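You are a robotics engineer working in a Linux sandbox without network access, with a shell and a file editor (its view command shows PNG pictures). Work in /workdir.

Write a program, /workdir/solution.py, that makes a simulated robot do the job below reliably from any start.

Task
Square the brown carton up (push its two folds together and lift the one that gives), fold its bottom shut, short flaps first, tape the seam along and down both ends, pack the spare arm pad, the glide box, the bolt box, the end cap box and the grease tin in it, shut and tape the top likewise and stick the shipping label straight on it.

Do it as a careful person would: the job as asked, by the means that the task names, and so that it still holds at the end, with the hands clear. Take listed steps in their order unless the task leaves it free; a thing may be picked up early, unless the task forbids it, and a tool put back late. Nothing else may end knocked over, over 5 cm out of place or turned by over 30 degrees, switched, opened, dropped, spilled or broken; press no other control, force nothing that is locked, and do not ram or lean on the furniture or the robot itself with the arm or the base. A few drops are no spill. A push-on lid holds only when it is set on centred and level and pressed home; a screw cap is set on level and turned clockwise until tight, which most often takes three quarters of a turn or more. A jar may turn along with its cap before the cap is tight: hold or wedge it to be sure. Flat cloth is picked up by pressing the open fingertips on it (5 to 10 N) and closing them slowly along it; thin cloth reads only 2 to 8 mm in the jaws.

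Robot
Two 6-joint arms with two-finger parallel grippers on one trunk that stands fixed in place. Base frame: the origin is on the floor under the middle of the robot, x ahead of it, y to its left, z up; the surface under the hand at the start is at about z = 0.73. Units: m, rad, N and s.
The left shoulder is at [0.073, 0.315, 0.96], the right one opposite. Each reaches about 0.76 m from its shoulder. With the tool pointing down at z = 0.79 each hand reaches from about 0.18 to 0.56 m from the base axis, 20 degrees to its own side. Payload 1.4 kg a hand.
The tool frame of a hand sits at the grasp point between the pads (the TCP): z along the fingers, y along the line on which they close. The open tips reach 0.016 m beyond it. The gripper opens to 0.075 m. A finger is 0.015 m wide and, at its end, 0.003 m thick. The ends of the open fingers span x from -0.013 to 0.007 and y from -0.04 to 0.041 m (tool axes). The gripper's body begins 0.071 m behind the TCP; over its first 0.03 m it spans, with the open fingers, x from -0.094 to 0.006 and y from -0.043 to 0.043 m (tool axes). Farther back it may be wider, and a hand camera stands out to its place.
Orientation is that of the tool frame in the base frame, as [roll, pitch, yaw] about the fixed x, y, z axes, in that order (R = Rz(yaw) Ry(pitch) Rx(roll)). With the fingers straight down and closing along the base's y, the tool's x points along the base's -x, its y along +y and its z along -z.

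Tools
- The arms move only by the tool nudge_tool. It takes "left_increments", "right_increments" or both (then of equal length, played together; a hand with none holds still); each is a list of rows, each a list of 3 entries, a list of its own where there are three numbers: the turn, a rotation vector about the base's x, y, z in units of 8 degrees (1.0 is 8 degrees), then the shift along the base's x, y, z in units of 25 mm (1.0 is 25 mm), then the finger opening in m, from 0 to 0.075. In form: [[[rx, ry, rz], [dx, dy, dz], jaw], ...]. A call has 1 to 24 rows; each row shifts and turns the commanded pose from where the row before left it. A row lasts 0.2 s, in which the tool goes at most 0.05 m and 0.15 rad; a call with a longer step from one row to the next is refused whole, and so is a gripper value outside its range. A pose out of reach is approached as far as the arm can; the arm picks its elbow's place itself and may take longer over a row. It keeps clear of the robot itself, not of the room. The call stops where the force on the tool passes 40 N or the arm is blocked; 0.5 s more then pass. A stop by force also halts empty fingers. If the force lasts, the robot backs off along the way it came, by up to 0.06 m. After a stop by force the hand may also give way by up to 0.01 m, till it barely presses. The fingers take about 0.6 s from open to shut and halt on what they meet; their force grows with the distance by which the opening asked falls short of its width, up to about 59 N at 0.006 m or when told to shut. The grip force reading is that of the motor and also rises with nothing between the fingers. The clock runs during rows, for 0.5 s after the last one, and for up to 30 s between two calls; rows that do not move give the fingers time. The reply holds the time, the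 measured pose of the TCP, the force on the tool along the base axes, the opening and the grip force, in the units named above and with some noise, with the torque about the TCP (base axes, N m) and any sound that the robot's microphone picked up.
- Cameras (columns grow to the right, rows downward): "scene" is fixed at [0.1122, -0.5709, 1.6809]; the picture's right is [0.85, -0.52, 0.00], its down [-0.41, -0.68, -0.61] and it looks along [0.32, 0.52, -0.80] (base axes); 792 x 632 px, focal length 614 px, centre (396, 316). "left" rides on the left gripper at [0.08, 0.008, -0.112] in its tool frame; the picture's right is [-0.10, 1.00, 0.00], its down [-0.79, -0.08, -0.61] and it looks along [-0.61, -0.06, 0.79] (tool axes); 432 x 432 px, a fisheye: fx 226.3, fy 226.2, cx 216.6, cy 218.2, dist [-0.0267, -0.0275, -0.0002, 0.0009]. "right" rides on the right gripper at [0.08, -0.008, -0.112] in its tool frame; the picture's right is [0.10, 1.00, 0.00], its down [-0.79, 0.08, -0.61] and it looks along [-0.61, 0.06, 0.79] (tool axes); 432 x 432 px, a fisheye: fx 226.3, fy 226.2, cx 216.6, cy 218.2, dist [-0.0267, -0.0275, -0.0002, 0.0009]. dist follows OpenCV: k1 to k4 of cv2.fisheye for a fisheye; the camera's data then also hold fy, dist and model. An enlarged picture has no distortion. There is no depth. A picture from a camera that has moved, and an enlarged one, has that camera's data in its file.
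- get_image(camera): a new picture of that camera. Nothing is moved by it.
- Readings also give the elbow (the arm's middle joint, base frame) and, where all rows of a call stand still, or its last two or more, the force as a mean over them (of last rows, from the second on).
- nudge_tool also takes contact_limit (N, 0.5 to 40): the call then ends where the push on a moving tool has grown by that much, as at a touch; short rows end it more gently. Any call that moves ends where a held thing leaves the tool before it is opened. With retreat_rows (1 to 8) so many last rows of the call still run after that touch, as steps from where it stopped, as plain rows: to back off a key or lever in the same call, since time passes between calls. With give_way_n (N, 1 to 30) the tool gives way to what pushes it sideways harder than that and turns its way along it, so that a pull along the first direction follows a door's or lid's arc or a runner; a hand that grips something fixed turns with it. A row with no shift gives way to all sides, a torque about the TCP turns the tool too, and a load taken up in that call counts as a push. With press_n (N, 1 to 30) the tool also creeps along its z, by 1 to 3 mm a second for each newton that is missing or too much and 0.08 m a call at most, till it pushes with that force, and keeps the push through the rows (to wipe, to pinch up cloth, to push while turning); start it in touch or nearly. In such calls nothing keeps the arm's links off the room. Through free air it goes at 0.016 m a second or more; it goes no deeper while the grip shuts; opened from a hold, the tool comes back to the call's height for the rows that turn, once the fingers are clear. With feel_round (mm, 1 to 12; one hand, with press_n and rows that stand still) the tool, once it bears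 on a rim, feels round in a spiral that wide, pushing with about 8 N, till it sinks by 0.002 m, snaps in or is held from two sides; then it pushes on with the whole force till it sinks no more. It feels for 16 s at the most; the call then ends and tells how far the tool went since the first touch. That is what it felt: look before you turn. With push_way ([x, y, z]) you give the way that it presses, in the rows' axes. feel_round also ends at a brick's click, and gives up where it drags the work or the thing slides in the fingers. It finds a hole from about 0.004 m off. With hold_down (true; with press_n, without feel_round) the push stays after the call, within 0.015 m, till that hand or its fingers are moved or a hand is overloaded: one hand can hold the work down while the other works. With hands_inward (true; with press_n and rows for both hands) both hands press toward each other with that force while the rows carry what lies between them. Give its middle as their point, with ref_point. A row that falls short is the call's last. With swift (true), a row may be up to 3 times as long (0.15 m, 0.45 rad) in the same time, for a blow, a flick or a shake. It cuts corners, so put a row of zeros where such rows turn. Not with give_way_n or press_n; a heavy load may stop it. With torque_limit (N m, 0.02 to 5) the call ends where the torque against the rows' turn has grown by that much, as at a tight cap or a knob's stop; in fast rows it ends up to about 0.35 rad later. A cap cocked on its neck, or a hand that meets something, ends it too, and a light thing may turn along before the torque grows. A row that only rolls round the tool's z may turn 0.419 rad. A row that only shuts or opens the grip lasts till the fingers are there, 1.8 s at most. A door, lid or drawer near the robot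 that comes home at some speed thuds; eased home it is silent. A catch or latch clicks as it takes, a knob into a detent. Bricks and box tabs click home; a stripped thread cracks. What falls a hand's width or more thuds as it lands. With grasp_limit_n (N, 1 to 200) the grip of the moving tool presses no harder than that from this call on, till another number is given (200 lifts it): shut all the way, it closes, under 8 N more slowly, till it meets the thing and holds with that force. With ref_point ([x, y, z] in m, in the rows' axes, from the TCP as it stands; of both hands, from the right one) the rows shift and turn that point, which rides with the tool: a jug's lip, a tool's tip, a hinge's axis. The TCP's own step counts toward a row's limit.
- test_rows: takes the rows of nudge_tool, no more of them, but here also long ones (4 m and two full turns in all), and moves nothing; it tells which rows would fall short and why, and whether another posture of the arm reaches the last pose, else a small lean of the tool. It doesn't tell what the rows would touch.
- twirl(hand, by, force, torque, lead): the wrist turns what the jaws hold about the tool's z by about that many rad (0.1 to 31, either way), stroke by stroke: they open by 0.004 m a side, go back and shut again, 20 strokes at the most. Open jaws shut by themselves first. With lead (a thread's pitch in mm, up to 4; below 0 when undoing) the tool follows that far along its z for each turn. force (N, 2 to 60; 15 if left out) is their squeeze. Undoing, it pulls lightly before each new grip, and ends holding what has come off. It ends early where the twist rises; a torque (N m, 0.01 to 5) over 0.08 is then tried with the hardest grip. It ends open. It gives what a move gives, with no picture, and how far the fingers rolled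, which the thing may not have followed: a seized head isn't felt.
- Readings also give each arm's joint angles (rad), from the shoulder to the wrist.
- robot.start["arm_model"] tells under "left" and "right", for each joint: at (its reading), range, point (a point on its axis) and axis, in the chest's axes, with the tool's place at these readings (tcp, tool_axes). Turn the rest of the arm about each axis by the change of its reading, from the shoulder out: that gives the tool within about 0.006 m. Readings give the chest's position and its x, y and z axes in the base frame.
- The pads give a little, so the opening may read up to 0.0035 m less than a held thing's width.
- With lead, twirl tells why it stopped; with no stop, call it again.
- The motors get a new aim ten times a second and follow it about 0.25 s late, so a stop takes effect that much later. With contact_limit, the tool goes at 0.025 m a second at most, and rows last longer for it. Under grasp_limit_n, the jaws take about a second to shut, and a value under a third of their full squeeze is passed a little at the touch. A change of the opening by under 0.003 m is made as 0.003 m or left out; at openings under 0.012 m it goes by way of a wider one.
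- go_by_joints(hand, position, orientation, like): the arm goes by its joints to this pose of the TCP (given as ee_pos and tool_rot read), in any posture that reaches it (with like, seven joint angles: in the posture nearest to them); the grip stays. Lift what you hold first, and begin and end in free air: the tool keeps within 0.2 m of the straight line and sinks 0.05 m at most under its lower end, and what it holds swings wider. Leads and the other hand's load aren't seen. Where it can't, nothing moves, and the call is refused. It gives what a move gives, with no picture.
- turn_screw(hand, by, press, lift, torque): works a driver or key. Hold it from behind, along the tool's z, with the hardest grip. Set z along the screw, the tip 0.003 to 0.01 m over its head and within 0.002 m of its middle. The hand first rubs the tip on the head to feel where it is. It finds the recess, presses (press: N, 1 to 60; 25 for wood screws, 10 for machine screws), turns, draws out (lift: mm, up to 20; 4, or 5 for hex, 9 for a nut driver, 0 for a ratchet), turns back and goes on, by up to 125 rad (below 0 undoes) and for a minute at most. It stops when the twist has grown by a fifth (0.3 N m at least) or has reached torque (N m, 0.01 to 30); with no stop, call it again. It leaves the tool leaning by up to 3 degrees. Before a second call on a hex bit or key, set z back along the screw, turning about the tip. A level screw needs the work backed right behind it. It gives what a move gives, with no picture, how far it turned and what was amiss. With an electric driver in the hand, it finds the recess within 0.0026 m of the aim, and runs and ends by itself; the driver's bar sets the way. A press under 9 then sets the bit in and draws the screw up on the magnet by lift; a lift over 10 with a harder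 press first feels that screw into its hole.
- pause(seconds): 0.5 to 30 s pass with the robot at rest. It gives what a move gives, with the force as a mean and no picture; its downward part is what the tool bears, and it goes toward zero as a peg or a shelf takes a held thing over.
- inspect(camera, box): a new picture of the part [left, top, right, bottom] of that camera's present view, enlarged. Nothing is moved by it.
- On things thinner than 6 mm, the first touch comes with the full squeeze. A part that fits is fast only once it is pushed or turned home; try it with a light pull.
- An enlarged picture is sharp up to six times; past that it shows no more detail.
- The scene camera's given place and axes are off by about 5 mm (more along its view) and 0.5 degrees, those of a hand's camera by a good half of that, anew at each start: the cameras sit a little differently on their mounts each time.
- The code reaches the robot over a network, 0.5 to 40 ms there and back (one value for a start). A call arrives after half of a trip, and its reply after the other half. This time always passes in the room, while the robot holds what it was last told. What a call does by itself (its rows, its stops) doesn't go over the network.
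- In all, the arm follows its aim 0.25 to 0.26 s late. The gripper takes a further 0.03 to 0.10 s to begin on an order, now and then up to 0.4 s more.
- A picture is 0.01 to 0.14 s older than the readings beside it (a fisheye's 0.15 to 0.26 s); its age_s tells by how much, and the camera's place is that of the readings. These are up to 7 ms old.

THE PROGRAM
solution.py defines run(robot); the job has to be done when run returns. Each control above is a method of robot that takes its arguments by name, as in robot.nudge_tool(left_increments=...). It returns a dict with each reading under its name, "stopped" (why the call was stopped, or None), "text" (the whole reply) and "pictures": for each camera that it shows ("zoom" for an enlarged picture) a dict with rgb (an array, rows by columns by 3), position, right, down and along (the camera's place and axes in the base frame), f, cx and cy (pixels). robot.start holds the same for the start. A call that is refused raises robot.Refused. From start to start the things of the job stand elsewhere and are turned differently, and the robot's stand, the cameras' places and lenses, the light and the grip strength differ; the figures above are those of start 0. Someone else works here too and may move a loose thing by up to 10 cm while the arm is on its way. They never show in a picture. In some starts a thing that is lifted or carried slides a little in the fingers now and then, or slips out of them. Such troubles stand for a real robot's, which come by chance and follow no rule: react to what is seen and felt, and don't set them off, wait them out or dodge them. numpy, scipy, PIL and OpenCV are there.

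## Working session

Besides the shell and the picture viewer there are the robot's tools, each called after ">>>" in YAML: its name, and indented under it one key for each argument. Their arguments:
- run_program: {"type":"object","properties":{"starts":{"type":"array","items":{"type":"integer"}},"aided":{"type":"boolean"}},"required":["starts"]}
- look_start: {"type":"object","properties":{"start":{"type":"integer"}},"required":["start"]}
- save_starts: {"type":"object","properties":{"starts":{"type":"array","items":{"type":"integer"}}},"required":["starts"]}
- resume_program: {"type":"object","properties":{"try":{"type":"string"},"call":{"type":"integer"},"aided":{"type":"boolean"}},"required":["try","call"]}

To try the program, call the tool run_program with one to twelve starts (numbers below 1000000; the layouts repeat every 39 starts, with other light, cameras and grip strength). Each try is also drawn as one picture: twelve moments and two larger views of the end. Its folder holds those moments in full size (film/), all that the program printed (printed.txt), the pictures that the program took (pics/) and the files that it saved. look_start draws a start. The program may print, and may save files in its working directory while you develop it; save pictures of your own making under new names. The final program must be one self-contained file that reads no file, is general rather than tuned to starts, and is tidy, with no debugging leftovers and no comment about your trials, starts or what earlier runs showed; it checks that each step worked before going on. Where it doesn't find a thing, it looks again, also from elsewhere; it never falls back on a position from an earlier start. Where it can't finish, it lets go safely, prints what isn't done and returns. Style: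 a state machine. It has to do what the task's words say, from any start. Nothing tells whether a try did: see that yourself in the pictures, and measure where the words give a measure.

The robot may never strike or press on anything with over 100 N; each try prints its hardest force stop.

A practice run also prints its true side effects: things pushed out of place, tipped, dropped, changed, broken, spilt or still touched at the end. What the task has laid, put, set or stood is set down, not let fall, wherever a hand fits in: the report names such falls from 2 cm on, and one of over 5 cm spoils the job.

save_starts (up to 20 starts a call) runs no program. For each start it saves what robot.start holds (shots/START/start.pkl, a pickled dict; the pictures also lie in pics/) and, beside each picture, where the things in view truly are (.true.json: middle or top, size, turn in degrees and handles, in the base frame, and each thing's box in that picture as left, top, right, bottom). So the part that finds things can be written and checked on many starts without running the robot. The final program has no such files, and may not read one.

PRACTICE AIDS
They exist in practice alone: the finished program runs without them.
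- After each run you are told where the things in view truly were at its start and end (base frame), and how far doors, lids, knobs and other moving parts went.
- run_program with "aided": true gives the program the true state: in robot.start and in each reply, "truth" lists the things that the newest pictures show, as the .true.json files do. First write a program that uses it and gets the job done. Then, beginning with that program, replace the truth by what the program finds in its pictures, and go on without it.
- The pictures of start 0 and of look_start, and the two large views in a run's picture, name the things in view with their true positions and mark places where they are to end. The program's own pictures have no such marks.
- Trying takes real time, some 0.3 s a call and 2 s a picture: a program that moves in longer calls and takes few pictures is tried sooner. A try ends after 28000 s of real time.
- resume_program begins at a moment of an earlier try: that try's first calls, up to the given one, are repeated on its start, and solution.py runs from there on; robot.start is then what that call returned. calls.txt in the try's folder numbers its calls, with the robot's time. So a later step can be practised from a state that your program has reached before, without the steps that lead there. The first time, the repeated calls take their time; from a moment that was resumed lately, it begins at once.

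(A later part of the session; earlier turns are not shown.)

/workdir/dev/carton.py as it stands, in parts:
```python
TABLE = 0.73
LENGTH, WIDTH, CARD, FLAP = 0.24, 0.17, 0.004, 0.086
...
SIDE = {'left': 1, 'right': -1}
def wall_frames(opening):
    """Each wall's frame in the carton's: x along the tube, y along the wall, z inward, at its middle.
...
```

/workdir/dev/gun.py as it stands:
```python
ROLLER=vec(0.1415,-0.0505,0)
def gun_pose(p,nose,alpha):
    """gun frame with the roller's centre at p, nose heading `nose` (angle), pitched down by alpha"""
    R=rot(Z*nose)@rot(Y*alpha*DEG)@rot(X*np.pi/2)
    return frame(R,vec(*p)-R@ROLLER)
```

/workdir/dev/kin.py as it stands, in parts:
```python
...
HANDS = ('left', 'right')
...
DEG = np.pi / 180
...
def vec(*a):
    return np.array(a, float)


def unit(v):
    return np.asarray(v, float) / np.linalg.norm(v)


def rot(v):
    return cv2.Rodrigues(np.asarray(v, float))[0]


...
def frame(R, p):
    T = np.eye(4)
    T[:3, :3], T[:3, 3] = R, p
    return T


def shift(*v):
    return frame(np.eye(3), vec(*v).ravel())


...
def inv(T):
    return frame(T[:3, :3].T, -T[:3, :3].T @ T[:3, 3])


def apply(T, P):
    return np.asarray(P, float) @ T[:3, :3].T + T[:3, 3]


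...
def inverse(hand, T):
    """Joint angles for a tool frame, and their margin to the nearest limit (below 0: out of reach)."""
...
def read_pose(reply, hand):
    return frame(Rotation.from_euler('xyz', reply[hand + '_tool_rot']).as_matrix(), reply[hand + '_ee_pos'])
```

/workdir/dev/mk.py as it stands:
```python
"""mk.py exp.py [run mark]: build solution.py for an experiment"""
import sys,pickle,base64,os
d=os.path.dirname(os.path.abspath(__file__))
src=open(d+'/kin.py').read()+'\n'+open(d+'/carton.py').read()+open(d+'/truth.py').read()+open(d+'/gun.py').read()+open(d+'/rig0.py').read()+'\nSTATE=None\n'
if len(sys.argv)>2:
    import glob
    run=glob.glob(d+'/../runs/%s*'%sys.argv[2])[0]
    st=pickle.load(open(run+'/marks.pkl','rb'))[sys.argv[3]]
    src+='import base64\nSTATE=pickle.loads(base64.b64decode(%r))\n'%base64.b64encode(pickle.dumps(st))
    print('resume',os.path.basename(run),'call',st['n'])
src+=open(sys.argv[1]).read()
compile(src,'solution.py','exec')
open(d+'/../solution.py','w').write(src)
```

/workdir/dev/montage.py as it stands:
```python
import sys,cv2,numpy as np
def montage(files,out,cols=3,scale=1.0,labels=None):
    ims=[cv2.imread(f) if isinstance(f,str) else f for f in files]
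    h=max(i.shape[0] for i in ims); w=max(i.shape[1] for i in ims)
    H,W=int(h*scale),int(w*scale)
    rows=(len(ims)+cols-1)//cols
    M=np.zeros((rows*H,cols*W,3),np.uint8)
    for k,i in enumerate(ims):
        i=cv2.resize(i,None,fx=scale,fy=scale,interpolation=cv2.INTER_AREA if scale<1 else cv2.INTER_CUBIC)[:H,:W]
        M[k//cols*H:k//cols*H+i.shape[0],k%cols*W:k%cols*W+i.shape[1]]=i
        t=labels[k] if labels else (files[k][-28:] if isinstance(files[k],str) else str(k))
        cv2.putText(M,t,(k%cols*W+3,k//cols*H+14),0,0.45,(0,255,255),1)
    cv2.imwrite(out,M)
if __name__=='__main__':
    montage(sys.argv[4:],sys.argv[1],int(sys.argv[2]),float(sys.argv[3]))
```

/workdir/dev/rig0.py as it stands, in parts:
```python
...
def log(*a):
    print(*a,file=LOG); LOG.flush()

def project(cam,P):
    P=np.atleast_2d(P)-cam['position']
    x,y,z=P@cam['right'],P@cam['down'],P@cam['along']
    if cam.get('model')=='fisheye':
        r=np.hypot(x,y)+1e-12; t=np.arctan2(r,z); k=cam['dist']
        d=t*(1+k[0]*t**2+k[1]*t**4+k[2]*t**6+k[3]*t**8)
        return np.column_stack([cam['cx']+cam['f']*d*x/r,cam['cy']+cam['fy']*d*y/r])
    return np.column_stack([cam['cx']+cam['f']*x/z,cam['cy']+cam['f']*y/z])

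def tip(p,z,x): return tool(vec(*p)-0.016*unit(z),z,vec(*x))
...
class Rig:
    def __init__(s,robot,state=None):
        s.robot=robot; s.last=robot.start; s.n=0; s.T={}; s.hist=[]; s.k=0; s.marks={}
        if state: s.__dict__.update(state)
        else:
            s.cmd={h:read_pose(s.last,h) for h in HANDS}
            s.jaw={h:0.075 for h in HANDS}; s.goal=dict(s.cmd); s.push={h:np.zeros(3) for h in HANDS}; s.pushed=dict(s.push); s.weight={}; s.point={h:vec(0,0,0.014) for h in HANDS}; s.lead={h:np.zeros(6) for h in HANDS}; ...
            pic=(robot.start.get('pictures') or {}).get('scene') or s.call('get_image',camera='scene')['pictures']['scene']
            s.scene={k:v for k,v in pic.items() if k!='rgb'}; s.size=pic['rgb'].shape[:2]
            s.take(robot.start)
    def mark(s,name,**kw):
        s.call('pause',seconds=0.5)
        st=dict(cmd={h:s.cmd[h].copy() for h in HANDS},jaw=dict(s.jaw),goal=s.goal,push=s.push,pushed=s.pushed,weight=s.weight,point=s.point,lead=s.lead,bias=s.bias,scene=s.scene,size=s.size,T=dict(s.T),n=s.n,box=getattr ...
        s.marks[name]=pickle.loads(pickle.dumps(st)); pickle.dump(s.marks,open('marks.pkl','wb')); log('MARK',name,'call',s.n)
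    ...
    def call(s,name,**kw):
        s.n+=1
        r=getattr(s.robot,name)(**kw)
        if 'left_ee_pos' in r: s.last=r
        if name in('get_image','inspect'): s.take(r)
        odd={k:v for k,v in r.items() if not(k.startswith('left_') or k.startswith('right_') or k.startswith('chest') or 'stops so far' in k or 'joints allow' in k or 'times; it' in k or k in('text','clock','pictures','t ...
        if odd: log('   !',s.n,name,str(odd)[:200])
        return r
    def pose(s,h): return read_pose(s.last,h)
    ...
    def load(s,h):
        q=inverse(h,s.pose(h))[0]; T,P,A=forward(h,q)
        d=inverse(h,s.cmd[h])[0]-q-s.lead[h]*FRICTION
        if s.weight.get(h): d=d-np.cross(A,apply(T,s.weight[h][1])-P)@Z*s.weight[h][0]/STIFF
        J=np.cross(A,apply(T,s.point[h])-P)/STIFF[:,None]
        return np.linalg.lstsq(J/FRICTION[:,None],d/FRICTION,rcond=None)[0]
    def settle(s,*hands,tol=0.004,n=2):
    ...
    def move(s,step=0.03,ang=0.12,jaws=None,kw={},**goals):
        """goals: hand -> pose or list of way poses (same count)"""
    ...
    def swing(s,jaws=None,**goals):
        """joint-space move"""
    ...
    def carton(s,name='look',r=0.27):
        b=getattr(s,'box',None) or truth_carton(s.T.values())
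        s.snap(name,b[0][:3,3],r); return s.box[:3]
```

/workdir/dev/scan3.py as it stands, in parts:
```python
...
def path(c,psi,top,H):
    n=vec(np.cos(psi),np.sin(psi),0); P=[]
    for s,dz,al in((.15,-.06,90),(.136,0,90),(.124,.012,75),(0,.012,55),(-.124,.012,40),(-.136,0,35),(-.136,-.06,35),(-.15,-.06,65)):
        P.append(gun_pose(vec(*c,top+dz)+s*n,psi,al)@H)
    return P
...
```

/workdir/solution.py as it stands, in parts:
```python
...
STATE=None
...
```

```bash
cd /workdir
cat > dev/e11.py <<'E'
def level(K):
    a=K[:3,0]; return frame(rot(Z*np.arctan2(a[1],a[0])),[*K[:2,3],TABLE])
def floor_frame(K,th):
    return level(K@wall_frames(th)['front'])
def poke(C,y,z,side,tilt,fw=15,x=0):
    return C@tip([x,y,z],[np.tan(fw*DEG),-side*np.tan(tilt*DEG),-1],[-1,0,0])
TRIALS=((30,0,0,0),(30,0.003,0,0),(30,0.006,0,0),(30,0,12,0.024),(30,0.003,12,0.024))
def run(robot):
    g=Rig(robot,STATE)
    def zoom(h):
        p=g.call('get_image',camera=h)['pictures'][h]; u=project(p,P(h))[0]; g.k+=1
        r=g.call('inspect',camera=h,box=[int(u[0]-30),int(u[1]-36),int(u[0]+30),int(u[1]+24)]); cv2.imwrite('s%02d_z%s.png'%(g.k,h),r['pictures']['zoom']['rgb'][:,:,::-1])
    first=1
    for lt,wl,rt,w in TRIALS:
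        K,th,_=g.carton(); C=floor_frame(K,th); b=C[:3,1]
        L=lambda y,z:poke(C,y,z,1,lt,3)@shift(0,wl/2,0); R=lambda y,z:poke(C,y,z,-1,rt,6)@shift(0,w/2,0)
        P=lambda h:apply(g.pose(h),[0,-w/2 if h=='right' else -wl/2,0.016]); gap=lambda: np.linalg.norm(P('left')-P('right'))
        if first: g.swing(left=L(0.135,0.12),right=R(-0.31,0.14)); first=0
        y0=-0.297 if w else -0.302
        g.move(left=L(0.128,0.03),right=R(y0,0.03),jaws=dict(left=wl,right=w)); g.settle(*HANDS)
        g.move(left=L(0.128,-0.004+wl/2),right=R(y0,0.003 if w else -0.004),step=0.008)
        z0={h:P(h)[2]-TABLE for h in HANDS}
        rz=z0['right']+(0.004 if w else 0.002); dn=-2*Z; g.push['left']=dn
        g.move(right=R(y0,rz)); g.move(left=g.goal['left'],right=R(-0.276,rz),step=0.005)
        y={h:apply(inv(C),P(h))[1] for h in HANDS}; g0=gap()
        log('trial',lt,wl,rt,w,'touch',np.array(list(z0.values())),np.array(list(y.values())),'jaws',g.last['left_opening']); zoom('left'); zoom('right'); out=''
        for f,lift in ((5,0.002),(5,0.022),(8,0.022),(11,0.022),(14,0.022),(17,0.022),(20,0.022),(24,0.022),(28,0.022),(32,0.022)):
            g.push['left']=dn-f*b; g.push['right']=b*f
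            g.move(left=L(y['left']-0.00033*f,z0['left']-0.003),right=R(y['right']+0.00033*f,rz+lift),step=0.006); K,t,_=g.carton()
            out+=' [%.0f o%.1f t%.1f g%.0f]'%(g.load('right')@b,t/DEG,K[2,1]/DEG,1000*(gap()-g0))
            if t>4*DEG or gap()-g0<-0.012-0.001*f: break
        log(out)
        g.push['left']=dn-2*b; g.push['right']=b*2
        g.move(left=L(y['left'],z0['left']-0.003),right=R(y['right'],rz+0.01),step=0.005)
        g.push['left']=0*Z; g.push['right']=0*Z
        g.move(left=L(0.128,0.03),right=R(-0.3,0.02),step=0.008); g.bias['right']*=0; g.bias['left']*=0
E
python3 dev/mk.py dev/e11.py
cat > dev/l <<'E'
#!/bin/bash
# l n [width]: logs of the last n runs without snapshot lines
for r in $(ls -dtr /workdir/runs/* | tail -${1:-1}); do echo $r; grep -v '^     s[0-9]' $r/log.txt | cut -c1-${2:-200}; done
E
chmod +x dev/l
```

```text
(no output)
```

>>> run_program:
  starts: [6]
  aided: true

```text
start 6: the program ran to its end; ended at 78 s after 90 calls; force stops 0; side effects: none; picture: runs/027_start6/film.png
truly, at the start (base frame, m): brown carton middle [0.397, 0.182, 0.732], turned -86.0 degrees; spare arm pad middle [0.6, 0.438, 0.754], turned -93.0 degrees; brown carton inside top [0.353, 0.179, 0.818], turned -86.0 degrees; glide box middle [0.393, 0.49, 0.761], turned -93.0 degrees; bolt box middle [0.488, 0.49, 0.757], turned -93.0 degrees; end cap box middle [0.388, 0.395, 0.759], turned -3.0 degrees; grease tin middle [0.493, 0.394, 0.757], turned -93.0 degrees; shipping label middle [0.533, -0.332, 0.817], turned -88.0 degrees; brown carton back bottom flap middle [0.316, 0.005, 0.742], turned to 0.0 degrees (shut 90.0, open 0.0); brown carton right bottom flap middle [0.323, -0.029, 0.735], turned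 to -0.0 degrees (shut 90.0, open 0.0); brown carton back wall middle [0.41, 0.012, 0.742], turned to 178.0 degrees (shut 90.0, open 0.0); brown carton front bottom flap middle [0.303, 0.175, 0.732], turned to 0.0 degrees (shut 90.0, open 0.0); brown carton right wall middle [0.412, -0.023, 0.735], turned to 2.0 degrees (shut 90.0, open 0.0); brown carton left bottom flap middle [0.305, 0.21, 0.739], turned to 0.0 degrees (shut 90.0, open 0.0); order board middle [0.506, 0.444, 0.736], turned -93.0 degrees; brown carton left wall middle [0.394, 0.217, 0.739], turned to 2.0 degrees (shut 90.0, open 0.0)
truly, at the end (base frame, m): brown carton middle [0.398, 0.167, 0.732], turned -85.0 degrees; spare arm pad middle [0.6, 0.438, 0.754], turned -93.0 degrees; brown carton inside top [0.354, 0.163, 0.818], turned -85.0 degrees; glide box middle [0.393, 0.49, 0.761], turned -93.0 degrees; bolt box middle [0.488, 0.49, 0.757], turned -93.0 degrees; end cap box middle [0.388, 0.395, 0.759], turned -3.0 degrees; grease tin middle [0.493, 0.394, 0.757], turned -93.0 degrees; shipping label middle [0.533, -0.332, 0.817], turned -88.0 degrees; brown carton right wall middle [0.416, -0.038, 0.735], turned to 2.0 degrees (shut 90.0, open 0.0); brown carton left wall middle [0.395, 0.201, 0.739], turned to 2.0 degrees (shut 90.0, open 0.0); brown carton back wall middle [0.413, -0.003, 0.742], turned to 178.0 degrees (shut 90.0, open 0.0); red tape gun middle [0.507, -0.177, 0.771], turned 2.0 degrees; brown carton right bottom flap middle [0.327, -0.046, 0.735], turned to -0.0 degrees (shut 90.0, open 0.0); brown carton right top flap middle [0.506, -0.03, 0.735], turned to -0.0 degrees (shut 90.0, open 0.0); brown carton left bottom flap middle [0.306, 0.194, 0.739], turned to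 -0.0 degrees (shut 90.0, open 0.0); brown carton left top flap middle [0.485, 0.209, 0.739], turned to 0.0 degrees (shut 90.0, open 0.0)
truly, parts that move: brown carton back bottom flap turns from 90 (shut) to 0 (open) degrees: 0 at the start, 0 to 0 on the way, 0 at the end; brown carton right bottom flap turns from 90 (shut) to 0 (open) degrees: -0 at the start, -0 to -0 on the way, -0 at the end; brown carton back wall turns from 90 (shut) to 0 (open) degrees: 178 at the start, 173.1 to 178 on the way, 178 at the end; brown carton front bottom flap turns from 90 (shut) to 0 (open) degrees: 0 at the start, 0 to 0 on the way, 0 at the end; brown carton right wall turns from 90 (shut) to 0 (open) degrees: 2 at the start, 2 to 6.9 on the way, 2 at the end; brown carton left bottom flap turns from 90 (shut) to 0 (open) degrees: 0 at the start, 0 to 0 on the way, -0 at the end; brown carton left wall turns from 90 (shut) to 0 (open) degrees: 2 at the start, 2 to 6.9 on the way, 2 at the end; brown carton left top flap turns from 90 (shut) to 0 (open) degrees: 0 at the start, 0 to 0 on the way, 0 at the end
```

```bash
cd /workdir; dev/l 1 300; Q=1 dev/v 4 0.65 's*_z*.png'
```

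```text
/workdir/runs/027_start6
trial 30 0 0 0 touch [ 0. -0.] [ 0.126 -0.289] jaws 0.0
 [5 o2.0 t0.3 g-3] [5 o2.0 t-1.4 g-3] [8 o2.0 t-1.6 g-5] [11 o2.0 t-1.9 g-8] [14 o2.0 t-1.9 g-10] [17 o2.0 t-1.9 g-12] [20 o2.0 t-1.9 g-14] [24 o6.9 t0.1 g-18]
trial 30 0.003 0 0 touch [0.003 0.005] [ 0.129 -0.277] jaws 0.0038
 [1 o2.0 t0.0 g-37]
trial 30 0.006 0 0 touch [0.004 0.005] [ 0.129 -0.275] jaws 0.0059
 [1 o2.0 t0.1 g-43]
trial 30 0 12 0.024 touch [0.001 0.012] [ 0.127 -0.278] jaws 0.0
 [1 o2.0 t0.0 g-37]
trial 30 0.003 12 0.024 touch [0.003 0.012] [ 0.129 -0.276] jaws 0.0038
 [1 o2.0 t0.0 g-31]
/workdir/runs/027_start6
```

View /workdir/view/m.png

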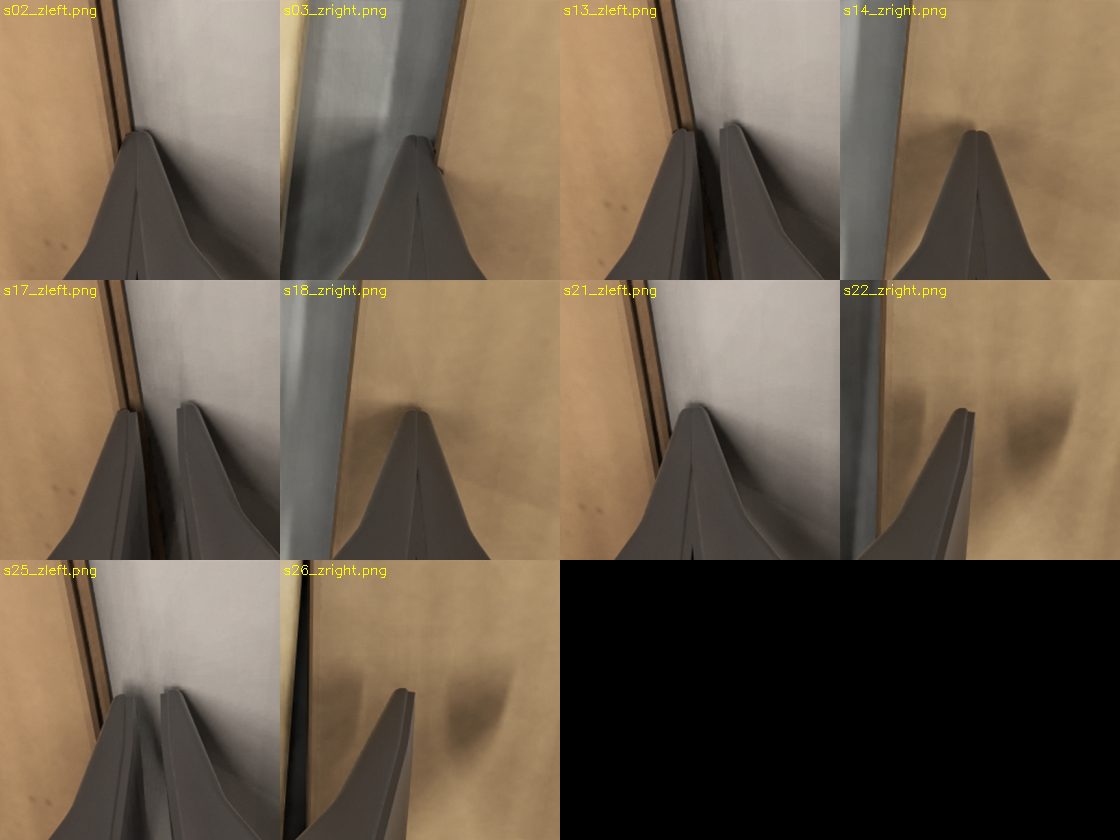

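```bash
cd /workdir
cat > /tmp/t.py <<'E'
import sys,pickle; sys.path.insert(0,'dev')
exec(open('dev/kin.py').read())
src=open('dev/rig0.py').read(); exec(src[src.index('def project'):src.index('WATCH')])
rows=[]
for n in range(12):
    s=pickle.load(open(f'shots/{n}/start.pkl','rb')); row=[]
    for h in HANDS:
        p=s['pictures'][h]; T=read_pose(s,h); w=s[h+'_opening']/2
        M=inv(T)@frame(np.column_stack([p['right'],p['down'],p['along']]),p['position'])
        if n<6: print(n,h,M[:3,3].round(4),M[:3,2].round(3),round(p['f'],1),round(p['cx'],1),round(p['cy'],1))
        for sg in(-1,1):
            u=project(p,apply(T,[0.006,sg*w,0.016]))[0]
            A=np.array([[6,0,50-6*u[0]],[0,6,40-6*u[1]]]); c=cv2.warpAffine(p['rgb'],A,(100,100),flags=cv2.INTER_CUBIC); c=(255*(c/255.)**0.6).astype(np.uint8)
            cv2.drawMarker(c,(50,40),(255,0,0),cv2.MARKER_CROSS,9); row.append(c)
    rows.append(np.hstack(row))
m=np.hstack([np.vstack(rows[i:i+4]) for i in(0,4,8)]); cv2.imwrite('view/m.png',m[:,:,::-1])
E
python3 /tmp/t.py
```

```text
0 left [ 0.0803  0.0086 -0.1118] [-0.609 -0.059  0.791] 226.3 216.6 218.2
0 right [ 0.0795 -0.0076 -0.1115] [-0.609  0.058  0.791] 226.3 216.6 218.2
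1 left [ 0.0793  0.0076 -0.1115] [-0.609 -0.06   0.791] 226.3 216.6 218.2
1 right [ 0.0802 -0.0085 -0.1114] [-0.608  0.061  0.792] 226.3 216.6 218.2
2 left [ 0.081   0.0086 -0.1116] [-0.609 -0.06   0.791] 226.3 216.6 218.2
2 right [ 0.0796 -0.0073 -0.1115] [-0.609  0.059  0.791] 226.3 216.6 218.2
3 left [ 0.0808  0.0085 -0.1118] [-0.609 -0.059  0.791] 226.3 216.6 218.2
3 right [ 0.0798 -0.0073 -0.1113] [-0.609  0.06   0.791] 226.3 216.6 218.2
4 left [ 0.0807  0.0087 -0.1118] [-0.609 -0.061  0.791] 226.3 216.6 218.2
4 right [ 0.0793 -0.0076 -0.1113] [-0.609  0.06   0.791] 226.3 216.6 218.2
5 left [ 0.0793  0.0084 -0.1117] [-0.61  -0.058  0.79 ] 226.3 216.6 218.2
5 right [ 0.0796 -0.0084 -0.1113] [-0.61   0.061  0.79 ] 226.3 216.6 218.2
```

View /workdir/view/m.png

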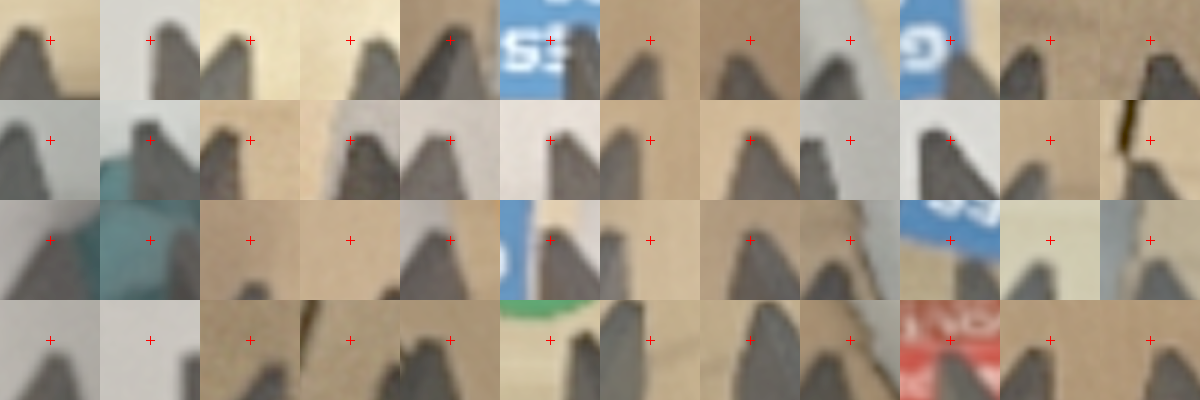

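```bash
cd /workdir; cat > dev/eye0.py <<'E'
from scipy import ndimage
def ray(cam,u):
    x,y=(u[0]-cam['cx'])/cam['f'],(u[1]-cam['cy'])/cam.get('fy',cam['f']); z=1
    if cam.get('model')=='fisheye':
        d=np.hypot(x,y)+1e-9; t=d; k=cam['dist']
        for _ in range(8): t=d/(1+k[0]*t**2+k[1]*t**4+k[2]*t**6+k[3]*t**8)
        x,y,z=x/d*np.sin(t),y/d*np.sin(t),np.cos(t)
    return unit(x*np.array(cam['right'])+y*np.array(cam['down'])+z*np.array(cam['along']))
def sample(img,uv):
    return np.stack([ndimage.map_coordinates(img[...,c].astype(float),[uv[:,1],uv[:,0]],order=1,mode='nearest') for c in range(3)],-1)
def hand_view(g,h):
    p=dict(g.call('get_image',camera=h)['pictures'][h]); p['position']=np.array(p['position'])+g.pose(h)[:3,:3]@g.mount.get(h,np.zeros(3)); return p
def calibrate(g,h):
    "closed jaws, bright background"
    T=g.pose(h); A=apply(T,[0.006,0,0.0155]); p=g.call('get_image',camera=h)['pictures'][h]; u=project(p,A)[0]
    z=g.call('inspect',camera=h,box=[int(u[0]-30),int(u[1]-24),int(u[0]+30),int(u[1]+36)])['pictures']['zoom']
    G=cv2.GaussianBlur(z['rgb'][...,0].astype(np.float32),(0,0),1.5); H,W=G.shape
    dark=np.median(G[-20:,W//2-30:W//2+30]); light=np.median(G[:60]); lab,_=ndimage.label(G<dark+0.4*(light-dark)); m=lab==np.bincount(lab[-10:,W//2-40:W//2+40].ravel())[1:].argmax()+1
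    top=np.nonzero(m.any(1))[0][0]; x=np.nonzero(m[top+8:top+16])[1].mean()
    r=ray(z,(x,top)); d=A-z['position']; e=d-r*(d@r); g.mount[h]=T[:3,:3].T@e; log('mount',h,g.mount[h]*1000)
def fold_edge(g,h,C,y,z):
    "where the silhouette of the fold is, in C's y"
    p=hand_view(g,h); s=SIDE[h]; d=np.arange(-0.025,0.025,0.0004); xs=np.linspace(-0.04,-0.012,10)
    P=np.array([[x,y+s*k,z] for x in xs for k in d]); c=sample(p['rgb'],project(p,apply(C,P))).reshape(len(xs),len(d),3).mean(0)
    ch=(c[:,0]-c[:,2])/c.sum(1); lo=ch[20:].min(); i=20+np.argmax(ch[20:]<(np.median(ch[:20])+lo)/2)
    return y+s*d[i]
E
sed -i "s#+open(d+'/rig0.py').read()+#+open(d+'/rig0.py').read()+open(d+'/eye0.py').read()+#" dev/mk.py
sed -i "s/s.k=0; s.marks={}/s.k=0; s.marks={}; s.mount={}/; s/stage=name,/stage=name,mount=s.mount,/" dev/rig0.py
python3 - <<'E'
s=open('/workdir/dev/e11.py').read()
a=s.index("        if first:"); b=s.index("        y={h:")
s=s[:a]+'''        if first:
            g.swing(left=L(0.16,0.12),right=R(-0.26,0.14),jaws=dict(left=0,right=0)); first=0; calibrate(g,'left'); calibrate(g,'right'); C0=C
        y0=-0.297 if w else -0.299
        g.move(left=L(0.13,0.025),right=R(y0,0.03),jaws=dict(left=wl,right=w)); g.settle(*HANDS)
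        el=fold_edge(g,'left',C,0.12,0.002)-0.12; er=fold_edge(g,'right',C,-0.29,0.008 if rt else 0.012)+0.29; log('edges',round(el,4),round(er,4)); y0+=er
        yl=0.128+el+max(0,apply(inv(C),C0[:3,3])[1])
        g.move(left=L(yl,0.02),right=R(y0,0.025)); g.settle(*HANDS)
        g.move(left=L(yl,-0.004+wl/2),right=R(y0,-0.002 if w else -0.004),step=0.008)
        z0={h:P(h)[2]-TABLE for h in HANDS}
        rz=z0['right']+(0.006 if w else 0.002); dn=-2*Z; g.push['left']=dn
        g.move(right=R(y0,rz)); g.settle('right',tol=0.002); g.move(left=g.goal['left'],right=R(-0.28+er+yl-0.128-el,rz),step=0.005); log('  up',round(P('right')[2]-TABLE-z0['right'],4))
'''+s[b:]
open('/workdir/dev/e11.py','w').write(s)
E
python3 dev/mk.py dev/e11.py
```

```text
(no output)
```

>>> run_program:
  starts: [6]
  aided: true

```text
start 6: the program ran to its end; ended at 122 s after 155 calls; force stops 0; side effects: none; picture: runs/028_start6/film.png
truly, at the start (base frame, m): brown carton middle [0.397, 0.182, 0.732], turned -86.0 degrees; spare arm pad middle [0.6, 0.438, 0.754], turned -93.0 degrees; brown carton inside top [0.353, 0.179, 0.818], turned -86.0 degrees; glide box middle [0.393, 0.49, 0.761], turned -93.0 degrees; bolt box middle [0.488, 0.49, 0.757], turned -93.0 degrees; end cap box middle [0.388, 0.395, 0.759], turned -3.0 degrees; grease tin middle [0.493, 0.394, 0.757], turned -93.0 degrees; shipping label middle [0.533, -0.332, 0.817], turned -88.0 degrees; brown carton back bottom flap middle [0.316, 0.005, 0.742], turned to 0.0 degrees (shut 90.0, open 0.0); brown carton right bottom flap middle [0.323, -0.029, 0.735], turned to -0.0 degrees (shut 90.0, open 0.0); brown carton back wall middle [0.41, 0.012, 0.742], turned to 178.0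 degrees (shut 90.0, open 0.0); brown carton front bottom flap middle [0.303, 0.175, 0.732], turned to 0.0 degrees (shut 90.0, open 0.0); brown carton right wall middle [0.412, -0.023, 0.735], turned to 2.0 degrees (shut 90.0, open 0.0); brown carton left bottom flap middle [0.305, 0.21, 0.739], turned to 0.0 degrees (shut 90.0, open 0.0); order board middle [0.506, 0.444, 0.736], turned -93.0 degrees; brown carton left wall middle [0.394, 0.217, 0.739], turned to 2.0 degrees (shut 90.0, open 0.0)
truly, at the end (base frame, m): brown carton middle [0.399, 0.173, 0.732], turned -86.0 degrees; spare arm pad middle [0.6, 0.438, 0.754], turned -93.0 degrees; brown carton inside top [0.355, 0.17, 0.818], turned -86.0 degrees; glide box middle [0.393, 0.49, 0.761], turned -93.0 degrees; bolt box middle [0.488, 0.49, 0.757], turned -93.0 degrees; end cap box middle [0.388, 0.395, 0.759], turned -3.0 degrees; grease tin middle [0.493, 0.394, 0.757], turned -93.0 degrees; shipping label middle [0.533, -0.332, 0.817], turned -88.0 degrees; brown carton right wall middle [0.414, -0.031, 0.735], turned to 2.0 degrees (shut 90.0, open 0.0); brown carton back wall middle [0.412, 0.004, 0.742], turned to 178.0 degrees (shut 90.0, open 0.0); brown carton left wall middle [0.397, 0.209, 0.739], turned to 2.0 degrees (shut 90.0, open 0.0); brown carton right bottom flap middle [0.325, -0.038, 0.735], turned to 0.0 degrees (shut 90.0, open 0.0); brown carton right top flap middle [0.504, -0.024, 0.735], turned to 0.0 degrees (shut 90.0, open 0.0); brown carton back bottom flap middle [0.318, -0.003, 0.741], turned to 0.2 degrees (shut 90.0, open 0.0); red tape gun middle [0.507, -0.177, 0.771], turned 2.0 degrees; brown carton left top flap middle [0.487, 0.215, 0.739], turned to 0.0 degrees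 (shut 90.0, open 0.0)
truly, parts that move: brown carton back bottom flap turns from 90 (shut) to 0 (open) degrees: 0 at the start, 0 to 0.2 on the way, 0.2 at the end; brown carton right bottom flap turns from 90 (shut) to 0 (open) degrees: -0 at the start, -0.1 to -0 on the way, 0 at the end; brown carton back wall turns from 90 (shut) to 0 (open) degrees: 178 at the start, 173.8 to 178 on the way, 178 at the end; brown carton front bottom flap turns from 90 (shut) to 0 (open) degrees: 0 at the start, 0 to 0 on the way, 0 at the end; brown carton right wall turns from 90 (shut) to 0 (open) degrees: 2 at the start, 2 to 6.2 on the way, 2 at the end; brown carton left bottom flap turns from 90 (shut) to 0 (open) degrees: 0 at the start, 0 to 0.1 on the way, 0.1 at the end; brown carton left wall turns from 90 (shut) to 0 (open) degrees: 2 at the start, 2 to 6.2 on the way, 2 at the end; brown carton right top flap turns from 90 (shut) to 0 (open) degrees: -0 at the start, -0 to -0 on the way, 0 at the end
```

```bash
cd /workdir; dev/l 1 300; Q=1 dev/v 5 0.5 's*_z*.png'
```

```text
/workdir/runs/028_start6
mount left [-1.318 -0.069 -0.756]
mount right [-1.165  1.574 -0.745]
edges 0.0014 -0.0038
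  up 0.0018
trial 30 0 0 0 touch [ 0.    -0.001] [ 0.129 -0.289] jaws 0.0
 [5 o2.0 t0.3 g-5] [4 o2.0 t-1.3 g-6] [7 o2.0 t-1.4 g-8] [10 o2.0 t-1.4 g-11] [13 o2.0 t-1.4 g-13] [16 o5.8 t0.0 g-15]
edges 0.0026 -0.0006
  up 0.0057
trial 30 0.003 0 0 touch [ 0.003 -0.   ] [ 0.133 -0.286] jaws 0.0038
 [5 o2.0 t0.1 g-5] [4 o2.0 t-1.2 g-5] [7 o2.0 t-1.4 g-7] [11 o2.0 t-1.6 g-10] [13 o2.0 t-1.8 g-12] [16 o2.0 t-1.9 g-15] [19 o6.2 t-0.0 g-18]
edges 0.003 -0.0006
  up 0.0045
trial 30 0.006 0 0 touch [ 0.005 -0.   ] [ 0.13  -0.288] jaws 0.0058
 [5 o2.0 t0.0 g-6] [4 o2.0 t-1.2 g-6] [8 o2.0 t-1.4 g-9] [11 o2.0 t-1.9 g-11] [14 o2.0 t-1.9 g-13] [17 o2.0 t-1.9 g-15] [20 o2.0 t-2.1 g-17] [24 o2.0 t-2.1 g-20] [28 o2.0 t-2.1 g-23] [32 o2.0 t-2.1 g-26]
edges 0.0022 -0.0022
  up 0.0131
trial 30 0 12 0.024 touch [0.    0.002] [ 0.13  -0.281] jaws 0.0
 [0 o2.0 t0.0 g-41]
edges 0.0006 -0.0018
  up 0.0105
trial 30 0.003 12 0.024 touch [0.003 0.003] [ 0.128 -0.285] jaws 0.0038
 [1 o2.0 t0.0 g-42]
/workdir/runs/028_start6
```

```bash
cd /workdir
cat > dev/job1.py <<'E'
STOP='stand'
def level(K):
    a=K[:3,0]; return frame(rot(Z*np.arctan2(a[1],a[0])),[*K[:2,3],TABLE])
def floor_frame(K,th):
    return level(K@wall_frames(th)['front'])
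def poke(C,y,z,side,tilt,fw=15,x=0):
    return C@tip([x,y,z],[np.tan(fw*DEG),-side*np.tan(tilt*DEG),-1],[-1,0,0])
def least(hand,make,options,margin=0.12):
    m=[inverse(hand,make(o))[1] for o in options]
    return next((o for o,v in zip(options,m) if v>margin),options[int(np.argmax(m))])
def reach(hand,C,y,z,tilt,lo=3,x=0,after=np.eye(4)):
    "poke with the least forward lean that is in reach"
    make=lambda f:poke(C,y,z,SIDE[hand],tilt,f,x)@after
    return make(least(hand,make,np.arange(lo,50,1.0),0.13))
def corner(a): return vec(-0.12-WIDTH*np.cos(a*DEG)-CARD*np.sin(a*DEG),0.008+WIDTH*np.sin(a*DEG))
def s_open(g):
    K,th,_=g.carton(); C=floor_frame(K,th); b=C[:3,1]; x=float(np.clip(0.5-apply(C,[0,-0.3,0])[0],-0.025,0))
    P=lambda h:apply(inv(C)@g.pose(h),0.016*Z)
    L=lambda y,z:reach('left',C,y,z,30,3,x); R=lambda y,z,t=0:reach('right',C,y,z,t,6,x)
    if not g.mount:
        g.swing(left=L(0.16,0.12),right=R(-0.26,0.14),jaws=dict(left=0,right=0)); calibrate(g,'left'); calibrate(g,'right')
    g.move(left=L(0.13,0.025),right=R(-0.299,0.03)); g.settle(*HANDS)
    el=fold_edge(g,'left',C@shift(x,0,0),0.12,0.002)-0.12; er=fold_edge(g,'right',C@shift(x,0,0),-0.29,0.012)+0.29; log('edges',round(el,4),round(er,4))
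    g.move(left=L(0.128+el,0.02),right=R(-0.299+er,0.025)); g.settle(*HANDS)
    g.move(left=L(0.128+el,-0.005),right=R(-0.299+er,-0.005),step=0.008)
    zl,zr=P('left')[2],P('right')[2]+0.001
    g.push['left']=-3*Z
    g.move(left=g.goal['left'],right=R(-0.28+er,zr),step=0.005); yl,yr=P('left')[1],P('right')[1]; log('clamp %.4f %.4f %.4f z %.4f %.4f'%(yl-el,yr-er,yl-yr,zl,zr))
    def press(f,a):
        g.push['left']=-3*Z-f*b; g.push['right']=f*b
        y,z=corner(a)-corner(2)+[yr+0.00033*f,zr]
        return dict(left=L(yl-0.00033*f,zl-0.003),right=R(y,z))
    gap=lambda:np.linalg.norm(P('left')-P('right'))-yl+yr
    def note(tag):
        K,t,_=g.carton(tag); log('   ',tag,g.load('left').round(1),g.load('right').round(1),'open %.1f'%(t/DEG),'gap %.1f'%(1000*gap()),'tilt %.1f'%(K[2,1]/DEG),'y %.3f'%apply(inv(C),floor_frame(K,t)[:3,3])[1]); return t/DEG
    def run_way(way,step=0.012): g.move(step=step,**{h:[w[h] for w in way] for h in HANDS})
    for f,a in ((5,2),(10,3),(10,11),(15,11),(20,11),(25,12),(30,12)):
        g.move(step=0.008,**press(f,a))
        if f>10 and note('f%d'%f)>5: break
    for f,a in ((20,16),(12,22),(5,35)): g.move(step=0.008,**press(f,a))
    if note('gave')<10: return
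    run_way([press(2,a) for a in range(40,86,5)]); note('upright')
    run_way([press(0,a) for a in range(80,20,-10)],0.025)
    C=C@shift(0,yl-el-0.126,0); Cl=C@shift(0,el,0); C=C@shift(0,er,0); down=shift(0,-0.07,0)
    def vee(a,C=C,dz=0,dy=0):
        t=np.interp(a,[40,90],[25,32]); y,z=corner(a)+[dy,dz]
        return reach('right',C,y+0.03*np.cos(t*DEG)+0.06*np.sin(t*DEG)**2/np.cos(t*DEG)*np.interp(a,[60,90],[1,0]),z-0.03*np.sin(t*DEG),t,15,x)
    g.move(right=[R(-0.30,0.085,15),R(-0.30,0.13,25)])
    g.move(right=reach('right',C,-0.275,0.12,25,15,x),jaws=dict(right=0.06))
    g.move(right=vee(15,dy=-0.025),step=0.015)
    g.move(right=vee(15,dy=0.005),step=0.01); g.push['right']=3*b
    g.rows(dict(right=[vee(a) for a in range(18,62,4)]))
    g.push['right']=1.5*b-2*Z
    g.rows(dict(right=[vee(a) for a in range(62,91,4)])); note('90')
    g.push['left']=0*Z; g.push['right']=1.5*b-1*Z; C1=C@down
    g.move(left=reach('left',Cl,0.126,0.018,30,13,x),right=vee(90),step=0.008)
    g.move(left=reach('left',Cl@down,0.122,0.018,30,13,x),right=vee(90,C1),step=0.012)
    g.push['right']=1.5*b-3*Z; g.move(right=vee(92,C1))
    g.move(left=[reach('left',C1,0.17,0.05,30,18,x),reach('left',C1,0.25,0.22,30,25)]); note('leftoff')
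    def top(a,dz=0,w=0.075):
        t=np.interp(a,[92,115],[32,14]); y,z=corner(a)
        return reach('right',C1,y+0.06*np.cos(32*DEG),z+dz,t,15,x,shift(0,w/2,0))
    g.rows(dict(right=[top(92,0,w) for w in (0.065,0.07,0.075)]),dict(right=[0.065,0.07,0.075]))
    g.rows(dict(right=[top(a) for a in range(95,113,3)])); note('112')
    g.push['right']=-0.5*Z
    g.rows(dict(right=[top(a) for a in range(116,141,3)])); note('over')
    g.push['right']=0*Z
    g.rows(dict(right=[top(a,0.008) for a in range(136,102,-4)]+[top(100,0.03),top(100,0.07)])); note('free')
    return 'stand'
def run(robot):
    g=Rig(robot,STATE); st=getattr(g,'stage','open')
    while st:
        st=globals()['s_'+st](g)
        if st==STOP: g.mark(st); break
        if st: g.mark(st)
E
python3 dev/mk.py dev/job1.py
```

```text
(no output)
```

>>> run_program:
  starts: [17,12]
  aided: true

```text
start 17: the program ran to its end; ended at 28 s after 31 calls; force stops 0; side effects: order board was pushed out of place; picture: runs/029_start17/film.png
truly, at the start (base frame, m): brown carton middle [0.442, 0.104, 0.732], turned -57.0 degrees; spare arm pad middle [0.597, 0.381, 0.754], turned -88.0 degrees; brown carton inside top [0.405, 0.08, 0.818], turned -57.0 degrees; glide box middle [0.386, 0.415, 0.761], turned -88.0 degrees; bolt box middle [0.481, 0.423, 0.757], turned -88.0 degrees; end cap box middle [0.389, 0.32, 0.759], turned 2.0 degrees; grease tin middle [0.494, 0.328, 0.757], turned -88.0 degrees; shipping label middle [0.515, -0.472, 0.817], turned -97.0 degrees; brown carton front bottom flap middle [0.364, 0.053, 0.732], turned to 0.0 degrees (shut 90.0, open 0.0); brown carton left bottom flap middle [0.348, 0.084, 0.739], turned to 0.0 degrees (shut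 90.0, open 0.0); brown carton back bottom flap middle [0.456, -0.09, 0.742], turned to 0.0 degrees (shut 90.0, open 0.0); teal work t-shirt middle [0.477, 0.672, 0.774], its own corners (two of the hem, then the upper outer ends) [[0.383, 0.664, 0.734], [0.488, 0.692, 0.732], [0.397, 0.544, 0.742], [0.408, 0.732, 0.731]], the middle of its top edge [0.588, 0.64, 0.734], 12% lying open; brown carton right bottom flap middle [0.479, -0.117, 0.735], turned to -0.0 degrees (shut 90.0, open 0.0); brown carton left wall middle [0.423, 0.133, 0.739], turned to 2.0 degrees (shut 90.0, open 0.0); brown carton back wall middle [0.535, -0.038, 0.742], turned to 178.0 degrees (shut 90.0, open 0.0); brown carton left top flap middle [0.498, 0.183, 0.739], turned to 0.0 degrees (shut 90.0, open 0.0)
truly, at the end (base frame, m): brown carton middle [0.353, 0.201, 0.732], turned -61.0 degrees; spare arm pad middle [0.573, 0.43, 0.754], turned -105.0 degrees; brown carton inside top [0.314, 0.179, 0.818], turned -61.0 degrees; glide box middle [0.38, 0.521, 0.761], turned -104.0 degrees; bolt box middle [0.473, 0.502, 0.757], turned -105.0 degrees; end cap box middle [0.356, 0.429, 0.759], turned -14.0 degrees; grease tin middle [0.459, 0.408, 0.757], turned -104.0 degrees; shipping label middle [0.515, -0.472, 0.817], turned -97.0 degrees; brown carton left wall middle [0.336, 0.231, 0.739], turned to 2.0 degrees (shut 90.0, open 0.0); brown carton front bottom flap middle [0.271, 0.155, 0.732], turned to 0.0 degrees (shut 90.0, open 0.0); brown carton left top flap middle [0.414, 0.275, 0.739], turned to 0.0 degrees (shut 90.0, open 0.0); brown carton left bottom flap middle [0.257, 0.188, 0.739], turned to 0.1 degrees (shut 90.0, open 0.0); brown carton back wall middle [0.435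, 0.052, 0.742], turned to 178.0 degrees (shut 90.0, open 0.0); brown carton back top flap middle [0.517, 0.098, 0.742], turned to 0.0 degrees (shut 90.0, open 0.0); brown carton back bottom flap middle [0.353, 0.006, 0.742], turned to 0.0 degrees (shut 90.0, open 0.0); brown carton right wall middle [0.452, 0.021, 0.735], turned to 2.0 degrees (shut 90.0, open 0.0)
truly, parts that move: brown carton front bottom flap turns from 90 (shut) to 0 (open) degrees: 0 at the start, 0 to 0 on the way, 0 at the end; brown carton left bottom flap turns from 90 (shut) to 0 (open) degrees: 0 at the start, 0 to 0.1 on the way, 0.1 at the end; brown carton back bottom flap turns from 90 (shut) to 0 (open) degrees: 0 at the start, 0 to 0 on the way, 0 at the end; brown carton right bottom flap turns from 90 (shut) to 0 (open) degrees: -0 at the start, -0 to -0 on the way, -0 at the end; brown carton left wall turns from 90 (shut) to 0 (open) degrees: 2 at the start, 2 to 2 on the way, 2 at the end; brown carton back wall turns from 90 (shut) to 0 (open) degrees: 178 at the start, 178 to 178 on the way, 178 at the end; brown carton left top flap turns from 90 (shut) to 0 (open) degrees: 0 at the start, 0 to 0 on the way, 0 at the end; brown carton right wall turns from 90 (shut) to 0 (open) degrees: 2 at the start, 2 to 2 on the way, 2 at the end

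start 12: the program ran to its end; ended at 27 s after 31 calls; force stops 0; side effects: none; picture: runs/029_start12/film.png
truly, at the start (base frame, m): brown carton middle [0.377, -0.034, 0.732], turned -86.0 degrees; spare arm pad middle [0.523, 0.229, 0.754], turned -98.0 degrees; brown carton inside top [0.333, -0.038, 0.818], turned -86.0 degrees; glide box middle [0.321, 0.297, 0.761], turned -98.0 degrees; bolt box middle [0.416, 0.289, 0.757], turned -98.0 degrees; end cap box middle [0.308, 0.203, 0.759], turned -8.0 degrees; grease tin middle [0.413, 0.194, 0.757], turned -98.0 degrees; shipping label middle [0.487, -0.537, 0.817], turned -84.0 degrees; brown carton back bottom flap middle [0.296, -0.211, 0.742], turned to 0.0 degrees (shut 90.0, open 0.0); brown carton front bottom flap middle [0.283, -0.041, 0.732], turned to 0.0 degrees (shut 90.0, open 0.0); order board middle [0.429, 0.242, 0.736], turned -98.0 degrees; brown carton back wall middle [0.39, -0.204, 0.742], turned to 178.0 degrees (shut 90.0, open 0.0); brown carton left bottom flap middle [0.285, -0.006, 0.739], turned to 0.0 degrees (shut 90.0, open 0.0); brown carton left wall middle [0.374, 0.001, 0.739], turned to 2.0 degrees (shut 90.0, open 0.0); brown carton back top flap middle [0.483, -0.197, 0.742], turned to 0.0 degrees (shut 90.0, open 0.0); brown carton front top flap middle [0.471, -0.027, 0.732], turned to 0.0 degrees (shut 90.0, open 0.0)
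truly, at the end (base frame, m): brown carton middle [0.377, -0.04, 0.732], turned -85.0 degrees; spare arm pad middle [0.523, 0.229, 0.754], turned -98.0 degrees; brown carton inside top [0.332, -0.043, 0.818], turned -85.0 degrees; glide box middle [0.321, 0.297, 0.761], turned -98.0 degrees; bolt box middle [0.416, 0.289, 0.757], turned -98.0 degrees; end cap box middle [0.308, 0.203, 0.759], turned -8.0 degrees; grease tin middle [0.413, 0.194, 0.757], turned -98.0 degrees; shipping label middle [0.487, -0.537, 0.817], turned -84.0 degrees; brown carton left wall middle [0.374, -0.005, 0.739], turned to 2.0 degrees (shut 90.0, open 0.0); brown carton left top flap middle [0.464, 0.002, 0.739], turned to 0.0 degrees (shut 90.0, open 0.0); brown carton left bottom flap middle [0.284, -0.012, 0.739], turned to 0.0 degrees (shut 90.0, open 0.0); brown carton back wall middle [0.39, -0.209, 0.742], turned to 178.0 degrees (shut 90.0, open 0.0); brown carton front top flap middle [0.47, -0.032, 0.732], turned to 0.0 degrees (shut 90.0, open 0.0); brown carton front bottom flap middle [0.283, -0.047, 0.732], turned to 0.0 degrees (shut 90.0, open 0.0); brown carton back bottom flap middle [0.297, -0.217, 0.742], turned to 0.0 degrees (shut 90.0, open 0.0); brown carton back top flap middle [0.484, -0.202, 0.742], turned to 0.0 degrees (shut 90.0, open 0.0)
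truly, parts that move: brown carton back bottom flap turns from 90 (shut) to 0 (open) degrees: 0 at the start, 0 to 0 on the way, 0 at the end; brown carton front bottom flap turns from 90 (shut) to 0 (open) degrees: 0 at the start, 0 to 0 on the way, 0 at the end; brown carton back wall turns from 90 (shut) to 0 (open) degrees: 178 at the start, 178 to 178 on the way, 178 at the end; brown carton left bottom flap turns from 90 (shut) to 0 (open) degrees: 0 at the start, 0 to 0 on the way, 0 at the end; brown carton left wall turns from 90 (shut) to 0 (open) degrees: 2 at the start, 2 to 2 on the way, 2 at the end; brown carton back top flap turns from 90 (shut) to 0 (open) degrees: 0 at the start, 0 to 0 on the way, 0 at the end; brown carton front top flap turns from 90 (shut) to 0 (open) degrees: 0 at the start, 0 to 0 on the way, 0 at the end; brown carton left top flap turns from 90 (shut) to 0 (open) degrees: 0 at the start, 0 to 0 on the way, 0 at the end
```

```bash
cd /workdir; dev/l 2 120
```

```text
/workdir/runs/029_start12
mount left [-13.859 -13.56   -5.622]
mount right [ 0.772 -1.681  0.594]
edges -0.017 -0.0054
clamp 0.1289 -0.2782 0.3955 z 0.0080 0.0157
    f15 [ 0.8 -1.2  2.2] [0.3 0.8 2.9] open 2.0 gap -123.7 tilt 0.0 y -0.006
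    f20 [ 0.7 -0.9  2.4] [0.3 0.9 2.5] open 2.0 gap -169.4 tilt 0.0 y -0.006
    f25 [ 0.6 -0.6  2.8] [0.  2.2 0.6] open 2.0 gap -210.9 tilt 0.0 y -0.006
    f30 [ 0.4 -0.   3.3] [0.3 1.6 1.6] open 2.0 gap -253.2 tilt 0.0 y -0.006
    gave [ 0.1  0.5 -1.7] [ 0.1 -0.4  1.3] open 2.0 gap -61.2 tilt 0.0 y -0.006
/workdir/runs/029_start17
mount left [-14.003 -14.026  -5.607]
mount right [1.9   3.188 1.016]
edges -0.017 -0.005
clamp 0.1224 -0.2936 0.4040 z 0.0088 0.0015
    f15 [ 0.7 -1.1  2.7] [-0.8  0.1  3.5] open 2.0 gap -159.6 tilt 0.0 y 0.098
    f20 [-0.4  0.3  4.8] [-1.2  0.8  1.9] open 2.0 gap -207.1 tilt 0.0 y 0.129
    f25 [-0.4  0.1  3.8] [ 0.5 -0.5  2.9] open 2.0 gap -257.9 tilt 0.0 y 0.130
    f30 [-1.1  0.4  3.9] [ 0.1 -0.7  2.5] open 2.0 gap -285.4 tilt 0.0 y 0.130
    gave [ 0.9 -0.4 -4.1] [ 0.4 -1.2  1. ] open 2.0 gap -87.6 tilt 0.0 y 0.130
```

```bash
cd /workdir; ls runs/029_start12/pics | head -30; python3 dev/montage.py view/m.png 3 0.8 $(ls runs/029_start12/pics/*.png | grep -v scene | sed -n 2,7p)
```

```text
000_left.json
000_left.png
000_right.json
000_right.png
000_scene.json
000_scene.png
001_zoom.json
001_zoom.png
003_left.json
003_left.png
004_zoom.json
004_zoom.png
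005_right.json
005_right.png
006_zoom.json
006_zoom.png
011_left.json
011_left.png
012_right.json
012_right.png
024_zoom.json
024_zoom.png
026_zoom.json
026_zoom.png
028_zoom.json
028_zoom.png
030_zoom.json
030_zoom.png
035_zoom.json
035_zoom.png
```

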